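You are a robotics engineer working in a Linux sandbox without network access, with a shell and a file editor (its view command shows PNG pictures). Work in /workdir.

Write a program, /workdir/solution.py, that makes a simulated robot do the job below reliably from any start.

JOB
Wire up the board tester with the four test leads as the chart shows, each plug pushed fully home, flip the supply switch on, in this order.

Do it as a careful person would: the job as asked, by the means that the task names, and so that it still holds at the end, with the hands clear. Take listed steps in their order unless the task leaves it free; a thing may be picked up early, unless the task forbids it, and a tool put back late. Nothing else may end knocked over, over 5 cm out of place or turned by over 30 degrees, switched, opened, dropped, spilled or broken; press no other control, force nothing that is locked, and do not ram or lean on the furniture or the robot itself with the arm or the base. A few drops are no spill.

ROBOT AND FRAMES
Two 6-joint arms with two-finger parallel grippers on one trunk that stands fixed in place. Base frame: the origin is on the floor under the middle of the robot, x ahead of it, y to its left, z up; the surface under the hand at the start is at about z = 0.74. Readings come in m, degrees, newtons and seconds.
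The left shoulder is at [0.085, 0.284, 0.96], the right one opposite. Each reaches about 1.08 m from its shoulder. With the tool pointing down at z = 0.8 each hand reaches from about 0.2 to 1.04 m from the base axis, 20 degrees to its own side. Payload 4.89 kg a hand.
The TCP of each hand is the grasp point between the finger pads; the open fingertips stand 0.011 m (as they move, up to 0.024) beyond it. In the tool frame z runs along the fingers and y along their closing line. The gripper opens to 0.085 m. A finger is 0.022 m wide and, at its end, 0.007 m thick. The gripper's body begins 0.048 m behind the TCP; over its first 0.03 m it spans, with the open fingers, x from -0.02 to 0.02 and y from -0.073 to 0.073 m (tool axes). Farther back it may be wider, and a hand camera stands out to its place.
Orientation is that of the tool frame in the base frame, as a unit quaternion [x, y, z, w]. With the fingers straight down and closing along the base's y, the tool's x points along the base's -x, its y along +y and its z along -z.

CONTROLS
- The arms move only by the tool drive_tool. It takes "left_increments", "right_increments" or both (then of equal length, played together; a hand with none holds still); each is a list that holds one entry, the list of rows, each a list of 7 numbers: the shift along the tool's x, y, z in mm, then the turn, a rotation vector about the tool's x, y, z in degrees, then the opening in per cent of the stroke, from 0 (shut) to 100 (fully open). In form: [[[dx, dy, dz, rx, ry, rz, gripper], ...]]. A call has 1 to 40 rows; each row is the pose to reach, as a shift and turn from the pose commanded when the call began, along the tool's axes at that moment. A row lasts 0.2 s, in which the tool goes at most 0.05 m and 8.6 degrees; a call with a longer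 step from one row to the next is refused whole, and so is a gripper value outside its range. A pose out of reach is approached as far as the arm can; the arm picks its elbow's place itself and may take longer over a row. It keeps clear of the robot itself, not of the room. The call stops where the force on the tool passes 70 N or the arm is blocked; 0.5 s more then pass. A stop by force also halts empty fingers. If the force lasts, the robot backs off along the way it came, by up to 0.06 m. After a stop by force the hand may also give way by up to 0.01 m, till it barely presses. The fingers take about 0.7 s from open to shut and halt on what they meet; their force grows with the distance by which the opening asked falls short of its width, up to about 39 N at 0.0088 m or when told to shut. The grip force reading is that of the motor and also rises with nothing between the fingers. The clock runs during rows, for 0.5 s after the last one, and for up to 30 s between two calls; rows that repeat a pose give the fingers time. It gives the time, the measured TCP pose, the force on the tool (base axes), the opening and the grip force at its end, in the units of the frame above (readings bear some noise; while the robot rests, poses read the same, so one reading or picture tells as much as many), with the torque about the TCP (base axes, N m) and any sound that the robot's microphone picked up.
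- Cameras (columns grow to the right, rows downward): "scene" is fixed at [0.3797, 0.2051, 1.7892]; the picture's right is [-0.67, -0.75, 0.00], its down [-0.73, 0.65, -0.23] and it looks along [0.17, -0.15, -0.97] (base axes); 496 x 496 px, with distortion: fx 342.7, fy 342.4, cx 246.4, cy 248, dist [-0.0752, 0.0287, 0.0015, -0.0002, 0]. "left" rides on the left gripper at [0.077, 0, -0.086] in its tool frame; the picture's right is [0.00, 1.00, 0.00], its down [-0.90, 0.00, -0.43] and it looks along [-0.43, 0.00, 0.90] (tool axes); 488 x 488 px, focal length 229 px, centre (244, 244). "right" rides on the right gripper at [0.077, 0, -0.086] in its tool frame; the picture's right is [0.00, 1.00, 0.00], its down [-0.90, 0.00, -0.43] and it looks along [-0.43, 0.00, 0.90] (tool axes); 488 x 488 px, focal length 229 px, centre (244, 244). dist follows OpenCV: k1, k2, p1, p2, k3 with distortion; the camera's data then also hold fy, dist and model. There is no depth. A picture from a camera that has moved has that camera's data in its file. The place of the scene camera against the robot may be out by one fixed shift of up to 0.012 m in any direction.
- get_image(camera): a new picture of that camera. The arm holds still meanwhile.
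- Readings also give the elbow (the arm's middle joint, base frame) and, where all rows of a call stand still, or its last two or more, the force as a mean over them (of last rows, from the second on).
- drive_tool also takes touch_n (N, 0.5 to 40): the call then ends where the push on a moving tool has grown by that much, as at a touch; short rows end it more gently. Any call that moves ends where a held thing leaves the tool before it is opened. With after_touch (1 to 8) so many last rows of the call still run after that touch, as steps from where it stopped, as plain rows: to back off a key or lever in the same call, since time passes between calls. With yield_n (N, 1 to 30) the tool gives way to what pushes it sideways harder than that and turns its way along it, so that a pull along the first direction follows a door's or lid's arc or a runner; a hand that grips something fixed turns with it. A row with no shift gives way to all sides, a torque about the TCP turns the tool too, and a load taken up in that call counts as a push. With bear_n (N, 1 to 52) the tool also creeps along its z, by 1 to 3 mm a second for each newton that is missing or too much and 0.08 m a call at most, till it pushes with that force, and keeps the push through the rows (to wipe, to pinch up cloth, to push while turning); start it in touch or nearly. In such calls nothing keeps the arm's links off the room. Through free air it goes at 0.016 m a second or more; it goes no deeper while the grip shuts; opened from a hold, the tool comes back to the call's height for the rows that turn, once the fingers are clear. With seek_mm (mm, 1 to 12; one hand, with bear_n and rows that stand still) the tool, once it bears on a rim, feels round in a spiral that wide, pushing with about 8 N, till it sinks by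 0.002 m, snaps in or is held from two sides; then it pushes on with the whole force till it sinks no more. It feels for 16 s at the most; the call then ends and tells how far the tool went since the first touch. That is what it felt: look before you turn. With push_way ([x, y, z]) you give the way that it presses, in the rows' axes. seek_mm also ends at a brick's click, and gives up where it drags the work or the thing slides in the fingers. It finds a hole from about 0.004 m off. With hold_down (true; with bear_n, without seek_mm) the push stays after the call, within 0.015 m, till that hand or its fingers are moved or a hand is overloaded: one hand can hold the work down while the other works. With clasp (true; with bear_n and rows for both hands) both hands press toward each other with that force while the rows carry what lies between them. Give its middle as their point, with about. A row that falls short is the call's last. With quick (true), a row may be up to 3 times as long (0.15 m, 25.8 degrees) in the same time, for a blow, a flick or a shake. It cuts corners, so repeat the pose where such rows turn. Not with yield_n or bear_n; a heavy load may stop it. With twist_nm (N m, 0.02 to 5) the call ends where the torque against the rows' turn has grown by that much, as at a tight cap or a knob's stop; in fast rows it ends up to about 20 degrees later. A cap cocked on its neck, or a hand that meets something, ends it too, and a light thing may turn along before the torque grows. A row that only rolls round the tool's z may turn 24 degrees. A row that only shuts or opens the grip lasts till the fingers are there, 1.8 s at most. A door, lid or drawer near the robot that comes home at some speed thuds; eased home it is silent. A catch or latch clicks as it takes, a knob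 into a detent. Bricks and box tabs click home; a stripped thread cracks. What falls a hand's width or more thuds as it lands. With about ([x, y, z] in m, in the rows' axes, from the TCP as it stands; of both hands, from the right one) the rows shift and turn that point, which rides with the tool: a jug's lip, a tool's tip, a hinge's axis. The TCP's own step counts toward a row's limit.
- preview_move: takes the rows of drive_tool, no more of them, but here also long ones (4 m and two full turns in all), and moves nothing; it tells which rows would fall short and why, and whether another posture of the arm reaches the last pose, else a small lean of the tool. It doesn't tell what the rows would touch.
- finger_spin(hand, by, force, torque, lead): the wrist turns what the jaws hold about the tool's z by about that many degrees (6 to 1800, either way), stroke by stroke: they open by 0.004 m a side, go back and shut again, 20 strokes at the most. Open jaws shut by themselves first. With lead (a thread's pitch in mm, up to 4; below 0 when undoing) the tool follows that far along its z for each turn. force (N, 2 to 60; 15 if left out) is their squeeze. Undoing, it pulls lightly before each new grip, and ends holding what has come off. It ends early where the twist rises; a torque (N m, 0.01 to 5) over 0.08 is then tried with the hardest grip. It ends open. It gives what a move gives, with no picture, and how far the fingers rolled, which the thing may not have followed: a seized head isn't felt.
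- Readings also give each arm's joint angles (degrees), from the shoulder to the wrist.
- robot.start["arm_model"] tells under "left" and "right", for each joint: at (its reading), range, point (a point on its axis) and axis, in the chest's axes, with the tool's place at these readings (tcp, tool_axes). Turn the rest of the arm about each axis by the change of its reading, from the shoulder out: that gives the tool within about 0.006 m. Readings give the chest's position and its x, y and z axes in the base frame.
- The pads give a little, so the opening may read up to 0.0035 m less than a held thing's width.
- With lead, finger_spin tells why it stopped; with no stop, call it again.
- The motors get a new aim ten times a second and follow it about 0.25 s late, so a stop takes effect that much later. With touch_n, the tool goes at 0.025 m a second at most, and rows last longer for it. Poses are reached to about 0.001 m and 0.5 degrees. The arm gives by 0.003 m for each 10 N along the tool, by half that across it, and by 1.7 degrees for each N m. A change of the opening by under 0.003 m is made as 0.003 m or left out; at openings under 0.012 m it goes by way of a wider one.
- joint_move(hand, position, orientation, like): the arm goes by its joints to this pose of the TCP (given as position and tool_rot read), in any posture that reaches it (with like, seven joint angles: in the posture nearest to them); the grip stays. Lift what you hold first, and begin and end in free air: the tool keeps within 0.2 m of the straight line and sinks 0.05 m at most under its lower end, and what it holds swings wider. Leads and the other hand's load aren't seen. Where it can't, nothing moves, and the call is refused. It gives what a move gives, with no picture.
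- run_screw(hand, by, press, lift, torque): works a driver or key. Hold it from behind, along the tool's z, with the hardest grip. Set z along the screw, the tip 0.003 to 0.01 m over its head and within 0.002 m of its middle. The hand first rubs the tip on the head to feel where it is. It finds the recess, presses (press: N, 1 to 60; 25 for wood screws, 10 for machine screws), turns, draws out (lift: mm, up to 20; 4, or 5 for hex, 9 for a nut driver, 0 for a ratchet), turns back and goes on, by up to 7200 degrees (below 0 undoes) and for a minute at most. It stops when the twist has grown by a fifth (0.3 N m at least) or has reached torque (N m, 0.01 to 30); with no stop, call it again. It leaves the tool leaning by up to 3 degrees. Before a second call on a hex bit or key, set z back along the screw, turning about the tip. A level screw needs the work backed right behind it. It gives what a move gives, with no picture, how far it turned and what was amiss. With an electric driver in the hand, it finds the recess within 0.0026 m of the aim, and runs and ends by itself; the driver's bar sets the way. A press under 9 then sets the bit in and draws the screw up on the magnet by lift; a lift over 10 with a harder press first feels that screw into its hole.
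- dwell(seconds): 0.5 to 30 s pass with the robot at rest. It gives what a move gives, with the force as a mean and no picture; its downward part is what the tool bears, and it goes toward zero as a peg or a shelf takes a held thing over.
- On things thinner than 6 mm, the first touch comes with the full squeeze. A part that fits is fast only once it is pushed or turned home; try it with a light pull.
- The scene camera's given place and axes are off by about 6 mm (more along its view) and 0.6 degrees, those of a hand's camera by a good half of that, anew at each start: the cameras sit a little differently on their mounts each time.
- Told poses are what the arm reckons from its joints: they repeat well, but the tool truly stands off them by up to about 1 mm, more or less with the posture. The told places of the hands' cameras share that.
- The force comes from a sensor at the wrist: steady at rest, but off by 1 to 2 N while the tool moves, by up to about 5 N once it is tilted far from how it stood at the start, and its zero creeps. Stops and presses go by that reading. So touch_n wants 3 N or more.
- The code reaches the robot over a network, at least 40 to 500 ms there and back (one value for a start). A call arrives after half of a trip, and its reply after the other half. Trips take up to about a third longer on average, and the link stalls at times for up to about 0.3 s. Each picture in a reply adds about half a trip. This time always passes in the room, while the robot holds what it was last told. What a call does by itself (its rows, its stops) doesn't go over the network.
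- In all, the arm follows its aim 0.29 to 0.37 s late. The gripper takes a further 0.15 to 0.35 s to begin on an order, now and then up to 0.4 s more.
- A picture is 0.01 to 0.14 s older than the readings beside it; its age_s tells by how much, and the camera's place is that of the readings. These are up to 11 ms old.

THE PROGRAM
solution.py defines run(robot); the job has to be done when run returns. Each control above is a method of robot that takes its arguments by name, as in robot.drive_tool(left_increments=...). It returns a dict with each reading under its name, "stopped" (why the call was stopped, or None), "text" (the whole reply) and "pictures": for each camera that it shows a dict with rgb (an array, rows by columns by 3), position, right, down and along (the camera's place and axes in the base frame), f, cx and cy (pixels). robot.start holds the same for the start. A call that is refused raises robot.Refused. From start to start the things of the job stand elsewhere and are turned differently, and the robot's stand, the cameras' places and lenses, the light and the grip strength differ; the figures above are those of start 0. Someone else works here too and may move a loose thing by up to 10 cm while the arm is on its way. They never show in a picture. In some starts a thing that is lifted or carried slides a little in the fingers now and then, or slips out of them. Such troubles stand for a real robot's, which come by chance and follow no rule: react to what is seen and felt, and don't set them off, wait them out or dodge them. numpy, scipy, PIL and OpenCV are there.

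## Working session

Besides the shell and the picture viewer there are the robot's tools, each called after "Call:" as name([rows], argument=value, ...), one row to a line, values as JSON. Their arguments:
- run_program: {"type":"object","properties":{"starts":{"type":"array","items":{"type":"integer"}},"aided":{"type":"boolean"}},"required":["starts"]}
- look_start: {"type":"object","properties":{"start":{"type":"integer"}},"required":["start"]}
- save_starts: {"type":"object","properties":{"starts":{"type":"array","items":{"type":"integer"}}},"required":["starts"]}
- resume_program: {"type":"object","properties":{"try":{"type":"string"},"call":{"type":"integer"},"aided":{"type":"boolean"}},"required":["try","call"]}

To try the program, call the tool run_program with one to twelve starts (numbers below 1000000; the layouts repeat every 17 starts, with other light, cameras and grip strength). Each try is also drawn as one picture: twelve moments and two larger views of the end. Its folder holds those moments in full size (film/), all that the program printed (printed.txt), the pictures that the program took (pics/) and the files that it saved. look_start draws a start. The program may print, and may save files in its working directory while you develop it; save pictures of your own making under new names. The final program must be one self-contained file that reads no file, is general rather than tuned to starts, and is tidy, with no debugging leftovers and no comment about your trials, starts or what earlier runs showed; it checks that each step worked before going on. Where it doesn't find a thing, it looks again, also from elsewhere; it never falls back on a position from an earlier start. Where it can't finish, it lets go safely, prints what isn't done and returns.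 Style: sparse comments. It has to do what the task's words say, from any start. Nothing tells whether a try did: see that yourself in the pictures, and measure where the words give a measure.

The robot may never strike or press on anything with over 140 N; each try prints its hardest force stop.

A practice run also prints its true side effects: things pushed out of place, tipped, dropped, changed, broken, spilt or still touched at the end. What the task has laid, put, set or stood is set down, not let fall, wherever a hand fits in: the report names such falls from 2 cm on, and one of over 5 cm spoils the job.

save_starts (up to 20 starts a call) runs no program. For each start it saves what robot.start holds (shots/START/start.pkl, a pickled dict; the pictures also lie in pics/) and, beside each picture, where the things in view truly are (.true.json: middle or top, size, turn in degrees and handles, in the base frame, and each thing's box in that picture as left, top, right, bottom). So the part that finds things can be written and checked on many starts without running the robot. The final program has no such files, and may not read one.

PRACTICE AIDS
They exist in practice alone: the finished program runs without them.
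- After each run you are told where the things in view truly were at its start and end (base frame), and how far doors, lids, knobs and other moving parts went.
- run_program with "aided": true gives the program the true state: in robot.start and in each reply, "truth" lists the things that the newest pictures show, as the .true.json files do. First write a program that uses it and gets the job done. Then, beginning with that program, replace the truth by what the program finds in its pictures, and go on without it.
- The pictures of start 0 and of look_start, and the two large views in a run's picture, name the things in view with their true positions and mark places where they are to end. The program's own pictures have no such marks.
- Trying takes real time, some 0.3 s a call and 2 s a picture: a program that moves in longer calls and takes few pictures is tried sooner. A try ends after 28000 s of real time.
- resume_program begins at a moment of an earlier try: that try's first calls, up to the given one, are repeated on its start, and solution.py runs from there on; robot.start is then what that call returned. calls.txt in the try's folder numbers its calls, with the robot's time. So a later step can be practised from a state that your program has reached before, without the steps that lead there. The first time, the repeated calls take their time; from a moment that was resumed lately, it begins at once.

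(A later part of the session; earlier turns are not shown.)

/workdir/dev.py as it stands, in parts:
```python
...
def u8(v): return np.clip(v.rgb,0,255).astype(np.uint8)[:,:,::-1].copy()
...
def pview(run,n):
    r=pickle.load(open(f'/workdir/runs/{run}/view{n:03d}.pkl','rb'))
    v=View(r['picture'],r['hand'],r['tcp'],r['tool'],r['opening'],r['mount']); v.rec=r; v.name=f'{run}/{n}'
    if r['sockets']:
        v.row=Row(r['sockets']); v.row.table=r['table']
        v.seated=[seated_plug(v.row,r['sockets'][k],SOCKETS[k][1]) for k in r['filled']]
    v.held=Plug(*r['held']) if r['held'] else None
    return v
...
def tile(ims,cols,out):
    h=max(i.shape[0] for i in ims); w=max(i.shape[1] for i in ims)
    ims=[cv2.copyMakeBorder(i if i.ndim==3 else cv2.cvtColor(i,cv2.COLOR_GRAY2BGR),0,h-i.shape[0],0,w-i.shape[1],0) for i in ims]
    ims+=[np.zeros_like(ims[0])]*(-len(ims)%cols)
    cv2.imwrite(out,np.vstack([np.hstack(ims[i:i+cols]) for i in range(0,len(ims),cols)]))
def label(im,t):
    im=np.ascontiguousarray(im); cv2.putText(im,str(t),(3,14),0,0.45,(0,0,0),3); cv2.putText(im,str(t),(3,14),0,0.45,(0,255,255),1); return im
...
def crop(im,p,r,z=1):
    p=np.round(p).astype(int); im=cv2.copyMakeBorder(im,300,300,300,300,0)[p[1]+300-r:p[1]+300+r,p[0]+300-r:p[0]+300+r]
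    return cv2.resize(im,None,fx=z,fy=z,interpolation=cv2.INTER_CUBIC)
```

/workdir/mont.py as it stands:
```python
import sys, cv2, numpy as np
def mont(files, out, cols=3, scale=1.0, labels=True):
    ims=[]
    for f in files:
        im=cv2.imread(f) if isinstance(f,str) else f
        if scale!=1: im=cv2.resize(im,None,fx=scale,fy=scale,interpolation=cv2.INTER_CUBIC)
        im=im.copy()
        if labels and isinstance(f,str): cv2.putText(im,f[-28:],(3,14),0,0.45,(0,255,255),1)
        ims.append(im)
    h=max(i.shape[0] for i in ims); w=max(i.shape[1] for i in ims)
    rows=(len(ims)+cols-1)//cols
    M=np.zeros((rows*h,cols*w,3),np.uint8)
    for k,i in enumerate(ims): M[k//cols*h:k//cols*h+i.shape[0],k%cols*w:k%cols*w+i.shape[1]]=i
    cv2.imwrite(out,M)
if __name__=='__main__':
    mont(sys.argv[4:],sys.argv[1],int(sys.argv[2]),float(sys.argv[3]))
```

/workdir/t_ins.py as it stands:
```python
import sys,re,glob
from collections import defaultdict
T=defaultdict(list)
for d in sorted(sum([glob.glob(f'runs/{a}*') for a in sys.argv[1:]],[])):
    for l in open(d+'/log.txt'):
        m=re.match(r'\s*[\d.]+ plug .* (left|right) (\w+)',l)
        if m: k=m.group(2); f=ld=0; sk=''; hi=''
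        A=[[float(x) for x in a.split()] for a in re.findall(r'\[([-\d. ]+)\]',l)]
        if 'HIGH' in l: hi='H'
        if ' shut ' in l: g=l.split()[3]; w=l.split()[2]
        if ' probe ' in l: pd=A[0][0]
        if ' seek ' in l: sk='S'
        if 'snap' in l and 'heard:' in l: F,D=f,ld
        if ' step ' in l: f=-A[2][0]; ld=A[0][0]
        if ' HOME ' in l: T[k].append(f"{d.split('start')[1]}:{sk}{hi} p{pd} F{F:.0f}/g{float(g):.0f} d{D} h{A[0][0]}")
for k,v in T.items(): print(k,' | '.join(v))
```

```bash
cd /workdir; awk '/ plug tester - /{p=1} / plug tester data/{p=0} / plug reader 12/{p=1} /seated/{p=0} p' runs/010_start33/log.txt | grep 'plug \|probe\|step\|snap\|HOME' | grep -v view | cut -c1-110 | head -60; python3 t_ins.py 010 | cut -c1-2000
```

```text
 209.4 plug reader 12 V right yellow [ 0.677 -0.228  0.745] -10 q 0.98
 238.1   probe    [ 0.4  0.  -0.3] [ 0.4 -0.1 -0.2] [-1.5 -0.3  0.5] 0.0109 
 243.1   probe    [ 4.   0.5 -0.6] [ 0.4 -0.2 -0.2] [0.3 0.  0.1] 0.0109 
 244.1    step    [ 3.9  0.5 -0.5] [ 0.4 -0.4 -0.1] [-4.2  0.7  1.6] 0.0109 
 245.2    step    [ 4.1  0.5 -0.4] [ 0.2 -0.7 -0.2] [-9.1 -1.   3. ] 0.0109 
 246.2    step    [ 5.4  0.3 -0.5] [ 0.4 -0.2 -0.3] [-13.6   0.    2.9] 0.0109 
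 247.2     heard: snap
 247.2    step    [ 8.2  0.1 -0.4] [ 0.2 -0.4 -0.3] [-11.5  -1.3   0.6] 0.0109 
 248.5   HOME     [ 8.2  0.1 -0.3] [ 0.2 -0.3 -0.3] [-0.5  0.5  0.5] 0.0109 
 255.2 plug tester - left black [0.594 0.21  0.745] -1 q 0.91
 285.8   probe    [-0.6 -0.2 -0.7] [ 0.2 -0.3  0. ] [-1.4  0.  -0.3] 0.0109 
 291.1   probe    [ 6.1 -0.3 -1. ] [ 0.2 -0.3  0. ] [ 0.5 -0.3 -0.9] 0.0109 
 293.6    step    [ 6.1 -0.  -0.5] [ 0.2 -0.5  0. ] [-3.  -1.3 -1.4] 0.0109 
 294.6    step    [ 7.6 -0.2 -0.5] [ 0.2 -0.5  0. ] [-5.7 -0.3  0.7] 0.0109 
 295.6    step    [ 9.6 -0.1 -0.3] [ 0.1 -0.1 -0.3] [-7.2 -1.5  0.8] 0.0109 
 296.7    step    [10.  -0.1 -0.4] [ 0.1 -0.4  0. ] [-8.3 -0.9 -0.6] 0.0109 
 297.7    step    [11.1 -0.2 -0.5] [ 0.2 -0.4  0. ] [-13.2   0.4   2. ] 0.0109 
 298.8    step    [11.9 -0.4 -0.4] [ 0.1 -0.6  0. ] [-16.8   0.2   1.1] 0.0109 
 299.8     heard: snap
 299.8    step    [14.5 -0.2 -0.4] [ 0.2 -0.6  0.1] [-16.3   1.1   0.6] 0.0109 
 301.1   HOME     [14.5 -0.2 -0.4] [ 0.1 -0.5  0. ] [-3.5 -0.9 -2. ] 0.0109 
 309.5 plug block 12 V right yellow [ 0.659 -0.327  0.745] -10 q 1.0
 336.9   probe    [0.  1.7 0. ] [ 0.5 -0.1  0.2] [-0.9 -0.2 -0.2] 0.0109 
 341.5   probe    [ 2.3  1.3 -0.3] [ 0.4 -0.1  0.2] [-1.  -0.1 -0.3] 0.0109 
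 342.6    step    [ 2.4  0.1 -0.2] [ 0.2 -0.3  0.1] [-6.1 -2.4 -1. ] 0.0109 
 343.6    step    [ 3.2  0.2 -0.4] [ 0.4 -0.4  0.2] [-9.5 -1.1  1. ] 0.0109 
 344.7    step    [ 4.   0.2 -0.4] [ 0.4 -0.2  0. ] [-15.3  -0.9   1.5] 0.0109 
 345.7    step    [ 4.3  0.2 -0.5] [ 0.4 -0.4  0. ] [-16.9  -1.2   0.7] 0.0109 
 346.8    step    [ 5.3  0.1 -0.2] [ 0.2 -0.5  0.3] [-20.7  -0.9   2.6] 0.0109 
 347.8     heard: snap
 347.8    step    [ 8.5  0.5 -0.3] [ 0.4 -0.4  0.5] [-17.6   0.5   0.8] 0.0109 
 349.3   HOME     [ 8.7  0.5 -0.3] [ 0.5 -0.4  0.2] [-1.5 -5.4 -0.1] 0.0109 
 352.4 plug reader data right usb_a [ 0.568 -0.113  0.744] -32 q 0.94
 380.8   probe    [-0.2  1.7 -0.5] [ 0.4  0.  -0.2] [-1.6  0.3  0.1] 0.0158 
 385.5   probe    [ 2.4  1.7 -0.8] [ 0.4  0.  -0.2] [-1.2  0.7 -0.7] 0.0158 
 386.6    step    [ 2.4  0.5 -0.5] [ 0.4 -0.4 -0.2] [-7.   0.1 -0.4] 0.0158 
 387.7    step    [ 3.6  0.5 -0.3] [ 0.4 -0.2  0. ] [-9.5 -1.4 -0.5] 0.0158 
 388.7    step    [ 3.9  0.4 -0.3] [ 0.4 -0.3  0.1] [-12.7  -0.2   0.2] 0.0158 
 389.8    step    [ 6.7  0.5 -0.3] [ 0.4  0.1 -0.3] [-11.9  -0.1   0.9] 0.0158 
 390.8     heard: snap
 390.8    step    [ 8.6  0.6 -0.5] [ 0.4  0.1 -0.3] [-10.5   0.   -0.5] 0.0158 
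 392.1   HOME     [ 8.9  0.6 -0.5] [ 0.1  0.1 -0.5] [-0.1 -4.1 -1.1] 0.0158 
black 17: p10.9 F10/g32 d13.6 h14.9 | 17: p9.6 F13/g32 d13.1 h16.1 | 18: p10.7 F11/g38 d13.1 h15.4 | 18: p6.3 F14/g38 d13.7 h16.1 | 20: p5.7 F20/g43 d11.7 h15.2 | 20: p10.5 F9/g43 d13.0 h14.6 | 21: p5.6 F12/g41 d13.9 h15.4 | 21: p10.7 F9/g41 d13.3 h16.0 | 22: p10.3 F11/g35 d13.4 h15.8 | 22: p10.8 F9/g36 d13.4 h15.2 | 24: p10.1 F11/g38 d14.3 h15.9 | 24: p6.3 F15/g38 d13.9 h15.9 | 25: p4.8 F21/g40 d12.0 h15.7 | 25: p11.1 F11/g40 d14.5 h16.2 | 26: p6.9 F13/g33 d13.6 h15.3 | 26: p5.4 F17/g33 d11.8 h15.1 | 27: p3.0 F10/g42 d12.7 h15.4 | 27: p10.2 F10/g42 d14.0 h15.8 | 30: p11.1 F9/g40 d13.3 h15.4 | 30: p7.4 F19/g40 d12.2 h15.4 | 31: p6.4 F14/g30 d14.2 h15.8 | 31: p5.9 F17/g31 d13.8 h15.6 | 33: p5.1 F21/g38 d11.8 h15.3 | 33: p6.1 F17/g38 d11.9 h14.5
red 17: p5.4 F19/g32 d14.1 h15.8 | 17: p6.0 F14/g31 d14.2 h16.2 | 18: p10.1 F9/g38 d14.4 h16.1 | 18: p10.7 F9/g38 d13.2 h15.0 | 20: p5.2 F22/g42 d11.9 h15.1 | 20: p5.5 F17/g43 d13.8 h15.5 | 21: p6.3 F18/g41 d12.2 h15.1 | 21: p5.6 F18/g41 d13.3 h15.8 | 22: p5.6 F20/g35 d11.9 h15.7 | 22: p10.8 F12/g35 d12.0 h14.9 | 24: p5.5 F15/g38 d14.1 h15.9 | 24: p4.9 F22/g38 d11.9 h15.4 | 25: p6.7 F17/g40 d12.0 h14.8 | 25: p10.0 F12/g40 d13.5 h15.8 | 26: p10.3 F8/g33 d14.1 h15.6 | 26: p6.7 F13/g33 d11.6 h14.2 | 27: p5.4 F17/g42 d13.5 h15.7 | 27: p5.3 F22/g42 d12.0 h16.0 | 30: p5.8 F18/g40 d13.9 h16.1 | 30: p10.2 F10/g40 d13.8 h15.8 | 31: p10.7 F12/g31 d12.0 h15.0 | 31: p7.6 F11/g31 d14.2 h16.0 | 33: p7.0 F12/g38 d14.4 h16.0 | 33: p10.6 F8/g38 d14.1 h15.7
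usb_c 17: p1.1 F13/g32 d4.4 h6.4 | 18:H p0.6 F13/g38 d4.7 h6.1 | 20: p2.2 F9/g43 d4.0 h6.1 | 21: p1.8 F10/g41 d3.0 h6.5 | 22: p0.6 F18/g35 d4.9 h6.4 | 24: p-0.8 F14/g38 d3.1 h6.3 | 25: p2.2 F10/g40 d4.6 h6.2 | 26: p1.6 F12/g33 d3.4 h6.1 | 27: p0.3 F16/g42 d4.6 h6.4 | 30: p2.0 F9/g40 d4.7 h6.5 | 31: p1.4 F12/g31 d4.9 h6.8 | 33: p1.0 F13/g38 d2.5 h6.2
usb_a 17: p2.5 F12/g32 d6.8 h8.9 | 18:H p2.6 F24/g37 d8.4 h9.7 | 20: p2.7 F12/g43 d4.5 h8.4 | 21: p2.6 F11/g41 d4.9 h7.7 | 22: p3.6 F12/g35 d7.0 h9.2 | 24: p3.3 F10/g38 d6.9 h9.0 | 25: p2.2 F14/g40 d5.3 h8.7 | 26: p2.0 F20/g33 d5.1 h8.9 | 27: p3.0 F11/g42 d7.2 h8.8 | 30: p2.5 F12/g39 d6.6 h8.8 | 31: p2.5 F11/g32 d6.6 h8.8 | 33: p2.4 F12/g38 d6.7 h8.9
yellow 17: p0.4 F18/g32 d7.5 h9.5 | 17: p2.6 F19/g31 d7.6 h9.3 | 18: p3.4 F13/g37 d6.9 h8.9 | 18: p2.2 F18/g37 d7.8 h9.4 | 20: p4.4 F9/g43 d7.5 h8.9 | 20: p2.8 F16/g42 d5.5 h8.6 | 21: p3.4 F12/g41 d7.3 h9.1 | 21: p2.7 F20/g40 d5.8 h9.0 | 22: p4.7 F9/g35 d7.4 h9.4 | 22: p5.0 F9/g35 d6.6 h8.6 | 24: p0.0 F12/g38 d6.7 h8.2 | 24: p1.8 F22/g38 d5.5 h9.2 | 25: p2.1 F18/g40 d7.6 h9.5 | 25: p2.3 F19/g40 d5.0 h9.2 | 26: p2.4 F21/g33 d5.1 h9.0 | 26: p2.2 F20/g32 d5.8 h9.6 | 27: p3.0 F15/g42 d5.6 h9.3 | 27: p4.0 F11/g42 d5.7 h8.5 | 30: p2.4 F22/g40 d5.7 h9.6 | 30: p2.8 F14/g40 d7.8 h9.2 | 31: p3.3 F13/g30 d7.3 h9.4 | 31: p3.5 F12/g31 d6.5 h9.3 | 33: p4.0 F14/g38 d5.4 h8.2 | 33: p2.3 F21/g38 d5.3 h8.7
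```

```bash
cd /workdir; grep -B8 -A14 'RING 2' runs/010_start22/log.txt | cut -c1-120; echo; grep -B8 -A6 FAILED runs/010_start24/log.txt | cut -c1-130; echo; grep -h -B1 'off aim' runs/010_start30/log.txt runs/010_start24/log.txt | cut -c1-110
```

```text
 276.2   shut 0.0129 34.8 [-0.7  0.4  0.6]
 285.3   slid 0.16 0.59
 285.3   off centre -0.88 0.8
 285.3   socket seen [-0.  -0.  -0.2] 0.96 table 740.0
 291.3   probe    [-0.6 -0.1  0.8] [-0.   0.1  0.2] [-2.2  0.5 -0.1] 0.0129 
 295.3   probe    [0.5 0.2 0.3] [-0.   0.2  0.2] [-1.4  0.7 -1. ] 0.0129 
 296.3    step    [0.5 0.2 0.2] [-0.  -0.2  0.2] [-8.   0.3  0.7] 0.0129 
 297.3    step    [0.7 0.2 0.4] [-0.  -0.4  0.1] [-10.5  -0.4   2.4] 0.0129 
 298.5   RING 2
 302.3   probe    [-2.2  1.4 -1.4] [-0.  -0.3  0.1] [-0.8  0.8  1.5] 0.0129 
 303.3    step    [-1.2  1.2 -1.4] [-0.  -0.3  0.1] [-4.7  0.5  3.9] 0.0129 
 304.3    step    [-0.6  1.2 -1.7] [-0.  -0.4  0.1] [-6.9 -0.1  4.7] 0.0129 
 305.3    step    [-0.6  1.3 -1.6] [ 0.1 -0.7  0.1] [-10.7  -0.7   4.1] 0.0129 
 306.5   RING 3
 309.6   probe    [-1.4  0.8 -0.4] [0.1 0.1 0.2] [-0.9  0.5  0.9] 0.0129 
 310.6    step    [-0.7  0.7 -0.2] [ 0.1 -0.1  0.2] [-5.7  0.4  3.5] 0.0129 
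 311.6    step    [ 0.3  0.8 -0.3] [ 0.1 -0.3  0.2] [-9.1  0.   3.9] 0.0129 
 312.8   RING 4
 316.5   probe    [-0.7  0.6 -1.2] [ 0.1  0.2 -0.1] [-2.4  0.5 -0.6] 0.0129 
 317.5    step    [-0.7  0.6 -1.3] [ 0.1 -0.2 -0.1] [-8.4  0.3  1.2] 0.0129 
 318.5    step    [-0.6  0.5 -1.2] [ 0.1 -0.3 -0.2] [-11.9  -0.5   2.4] 0.0129 
 319.7   RING 5
 323.5   probe    [ 0.6  0.7 -0.7] [ 0.1 -0.1 -0.2] [-0.7  0.5  0.1] 0.0129 

 116.5    step    [15.9  0.2 -0.4] [ 0.1  0.1 -0.1] [-11.7   1.5   1.8] 0.0109 
 117.6   HOME     [15.9  0.1 -0.3] [-0.  -0.2 -0.1] [-5.3 -1.  -0.7] 0.0109 
 123.2     off aim left [2.3 0.  0.4] [-0.2  0.3  0.5]
 127.2 plug tester data right usb_c [ 0.735 -0.026  0.744] 27 q 1.0
 131.5   view 19 plug [735.3 -26.1 744.1] 26 q 1.0 cost 0.00 in tool [-4.5  0.  20.1] lean 0 open 23   tried 0
 138.7   down True -0.4 xy [-0.9  1.3]
 141.0   shut 0.0129 37.7 [-0.1  0.   0.7]
 148.3   slid 3.99 0.4
 148.3   FAILED tester data 0.0129
 161.6 plug tester - left black [0.703 0.181 0.745] -2 q 0.98
 165.3   view 22 plug [702.5 180.5 745.6] -2 q 0.99 cost 0.00 in tool [-5.   0.  18.3] lean 0 open 21   tried 0
 171.9   down True 0.4 xy [-0.9 -1.1]
 174.4   shut 0.0109 38.5 [-0.1 -0.3  0.6]
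 186.5   slid -0.5 0.83
 186.5   off centre -0.22 0.63

 153.1   probe    [11.1 -0.2 -0.2] [-0.3 -0.3 -0.2] [ 2.2 -0.6 -0.2] 0.0109 
 155.5     off aim left [-2.1  0.  -0.2] [-2.4 -1.3  0.4]
--
 159.7   HOME     [15.4 -0.4 -0.2] [ 0.3 -1.  -0.2] [-7.5 -1.   1.3] 0.0109 
 169.8     off aim left [ 0.6 -1.9 -1. ] [-0.8 -0.4  0. ]
 169.8 plug tester data right usb_c [0.726 0.03  0.744] -23 q 1.0
 175.8     off aim right [-2.2  1.9 -0.5] [0.4 0.9 1.1]
--
 283.8   probe    [ 2.4 -0.1 -1.2] [ 0.2 -0.2  0.1] [ 0.9 -0.1  0.1] 0.0109 
 286.1     off aim right [-1.9 -0.2 -0.9] [-3.9  0.4 -0.1]
--
 299.8   view 31 plug [ 729.1 -225.9  745.1] 31 q 0.96 cost 0.00 in tool [-3.   0.  18.6] lean 0 open 21   tri
 304.0     off aim right [ 2.5  0.5 -0. ] [0.  0.1 1. ]
--
 409.9   probe    [ 7.4 -1.  -0.2] [-0.1  0.1 -0.3] [ 2.8 -0.9 -1.5] 0.0109 
 412.3     off aim left [-1.9 -0.8  0. ] [-0.1 -0.9 -2.5]
--
 419.6   HOME     [15.4 -0.1 -0.5] [-0.3  0.5  0. ] [-1.2 -0.8  0.1] 0.0109 
 428.4     off aim left [-1.  -2.3 -0.1] [-0.3 -0.3 -0.4]
 432.6   seated? block 12 V 41 -3.7 0.7
 436.9     off aim right [-1.6  0.9 -1.1] [1.2 1.5 0.6]
--
 441.9   seated? tester data 44 1.4 0.82
 453.2     off aim left [2.6 2.5 1.6] [-0.3 -0.4  0. ]
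--
  64.1   probe    [ 5.5 -0.  -0. ] [-0.  -0.1 -0.2] [1.8 0.1 0.3] 0.0109 
  66.4     off aim left [-2.   0.1  0.1] [-3.   0.1  1.7]
--
 110.4   probe    [10.1 -0.3 -0.1] [ 0.1 -0.  -0.1] [0.4 0.3 0.6] 0.0109 
 112.7     off aim left [-2.2 -0.4 -0.3] [-3.2 -0.3  1.2]
--
 117.6   HOME     [15.9  0.1 -0.3] [-0.  -0.2 -0.1] [-5.3 -1.  -0.7] 0.0109 
 123.2     off aim left [2.3 0.  0.4] [-0.2  0.3  0.5]
--
 219.9   down True 0.3 xy [-1.2 -1.5]
 222.2     off aim left [-1.2 -1.5 -0.7] [-0.1 -0.5  0.9]
--
 258.8 plug reader data right usb_a [ 0.776 -0.118  0.745] 26 q 1.0
 264.3     off aim right [-1.9  2.  -0.9] [-0.6  0.7  0.9]
--
 449.1   seated? tester + 45 -0.8 0.55
 453.1     off aim left [-0.  -0.4  2.1] [0.4 0.2 0.2]
```

```bash
cd /workdir; python3 - <<'E'
from dev import *
ims=[label(crop(u8(pview('010_start24',n)),(244,280),70,4),n) for n in (20,21)]
tile(ims,2,'v/a.png')
E
grep -h ' slid ' runs/010_*/log.txt | awk '{printf "%s/%s ", $3,$4}'; grep -A12 'usb_c' runs/010_start24/log.txt | grep -v step | tail -12 | cut -c1-120
```

```text
-0.28/0.81 0.05/0.75 0.19/0.87 0.16/0.81 -0.07/0.45 -0.15/0.59 -0.44/0.9 0.44/0.84 0.15/0.73 0.15/0.68 -0.43/0.84 -0.39/0.84 -0.67/0.66 -0.08/0.73 0.33/0.76 -0.23/0.74 -0.05/0.82 0.12/0.81 0.05/0.59 0.27/0.73 0.12/0.81 -0.59/0.67 0.19/0.75 0.34/0.71 -0.28/0.81 -0.27/0.84 -0.08/0.72 -0.83/0.73 0.14/0.9 -0.18/0.85 0.1/0.87 -0.09/0.91 0.18/0.81 0.03/0.86 -0.1/0.65 0.11/0.86 0.22/0.74 0.16/0.59 0.35/0.68 0.39/0.62 -0.04/0.83 0.16/0.8 3.99/0.4 -0.5/0.83 0.23/0.84 -0.12/0.76 -0.06/0.62 0.21/0.64 0.08/0.57 -0.26/0.75 -0.15/0.76 -0.47/0.75 -0.3/0.78 0.2/0.76 0.16/0.74 -0.04/0.71 -0.02/0.53 -0.24/0.85 -0.63/0.84 0.27/0.88 -0.05/0.6 -0.3/0.67 0.25/0.68 -0.01/0.91 -0.22/0.82 0.32/0.86 0.11/0.72 -1.24/0.75 0.07/0.85 -0.08/0.46 0.46/0.89 -0.08/0.75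 0.07/0.72 -0.06/0.73 0.09/0.75 -0.97/0.66 0.16/0.67 -0.44/0.58 0.22/0.43 -0.4/0.62 -0.22/0.67 -0.09/0.76 -0.43/0.58 -0.02/0.78 0.06/0.76 -0.19/0.81 -0.12/0.75 -0.09/0.7 -0.22/0.6 0.11/0.67 0.55/0.75 0.2/0.69 0.08/0.47 0.49/0.89 0.07/0.72 0.19/0.85 0.17/0.63  186.5   off centre -0.22 0.63
 186.5   socket seen [ 0.   0.  -0.6] 0.9 table 740.4
--
 342.8 plug tester data right usb_c [ 0.707 -0.056  0.744] 10 q 1.0
 347.0   view 34 plug [706.8 -57.1 744.1] 12 q 1.0 cost 0.00 in tool [-4.5 -0.  19.6] lean 0 open 23   tried 0
 353.8   down True 0.1 xy [0.2 0.4]
 356.1   shut 0.0129 37.5 [-0.4  0.8  0.9]
 362.3   slid 0.21 0.64
 362.3   off centre -0.09 0.64
 362.3   socket seen [ 0.   0.1 -0.2] 0.97 table 740.0
 368.3   probe    [-0.3  0.7  0.5] [ 0.1 -0.   0.1] [-1.4  0.7  0.4] 0.0129 
 371.8   probe    [-0.8  0.5  0.5] [0.1 0.2 0.1] [-0.8  0.2  1.6] 0.0129 
```

View /workdir/v/a.png

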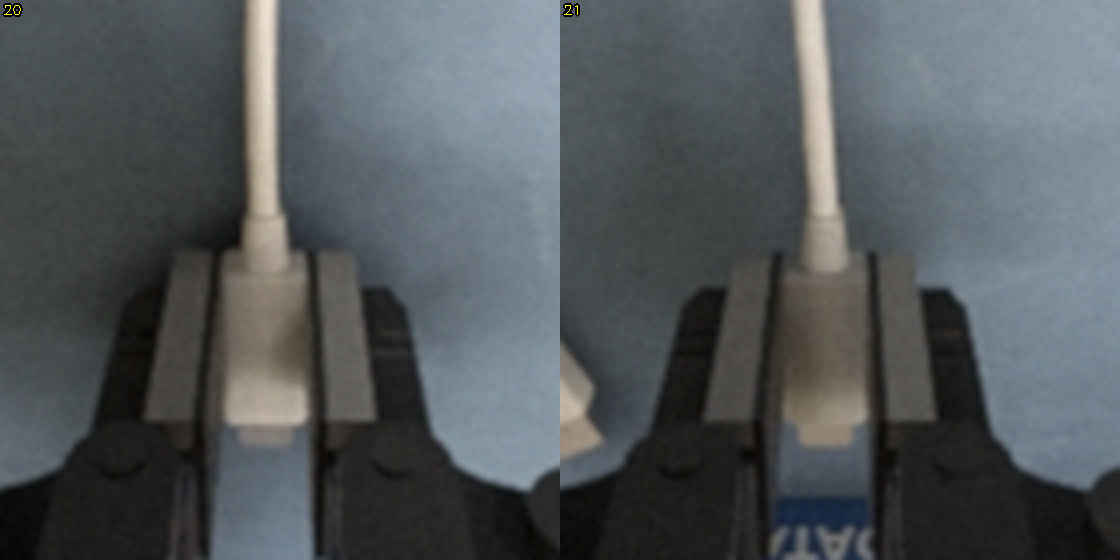

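```bash
cd /workdir && wc -l src/*.py && cat build.py
```

```text
  165 src/p1_base.py
  162 src/p2_sockets.py
  272 src/p3_plugs.py
  162 src/p4_arms.py
  182 src/p5_grips.py
  521 src/p6_job.py
   54 src/z_dev.py
 1518 total
import glob, sys
final = len(sys.argv) > 1 and sys.argv[1] == 'final'
src = ''.join(open(f).read() for f in sorted(glob.glob('/workdir/src/p*.py')))
if final:
    src = ''.join(l for l in src.splitlines(True) if not l.rstrip().endswith('#DEV'))
else:
    src += open('/workdir/src/z_dev.py').read()
compile(src, 'solution.py', 'exec')
open('/workdir/solution.py', 'w').write(src)
print(len(src.splitlines()), 'lines', 'final' if final else 'dev')
```

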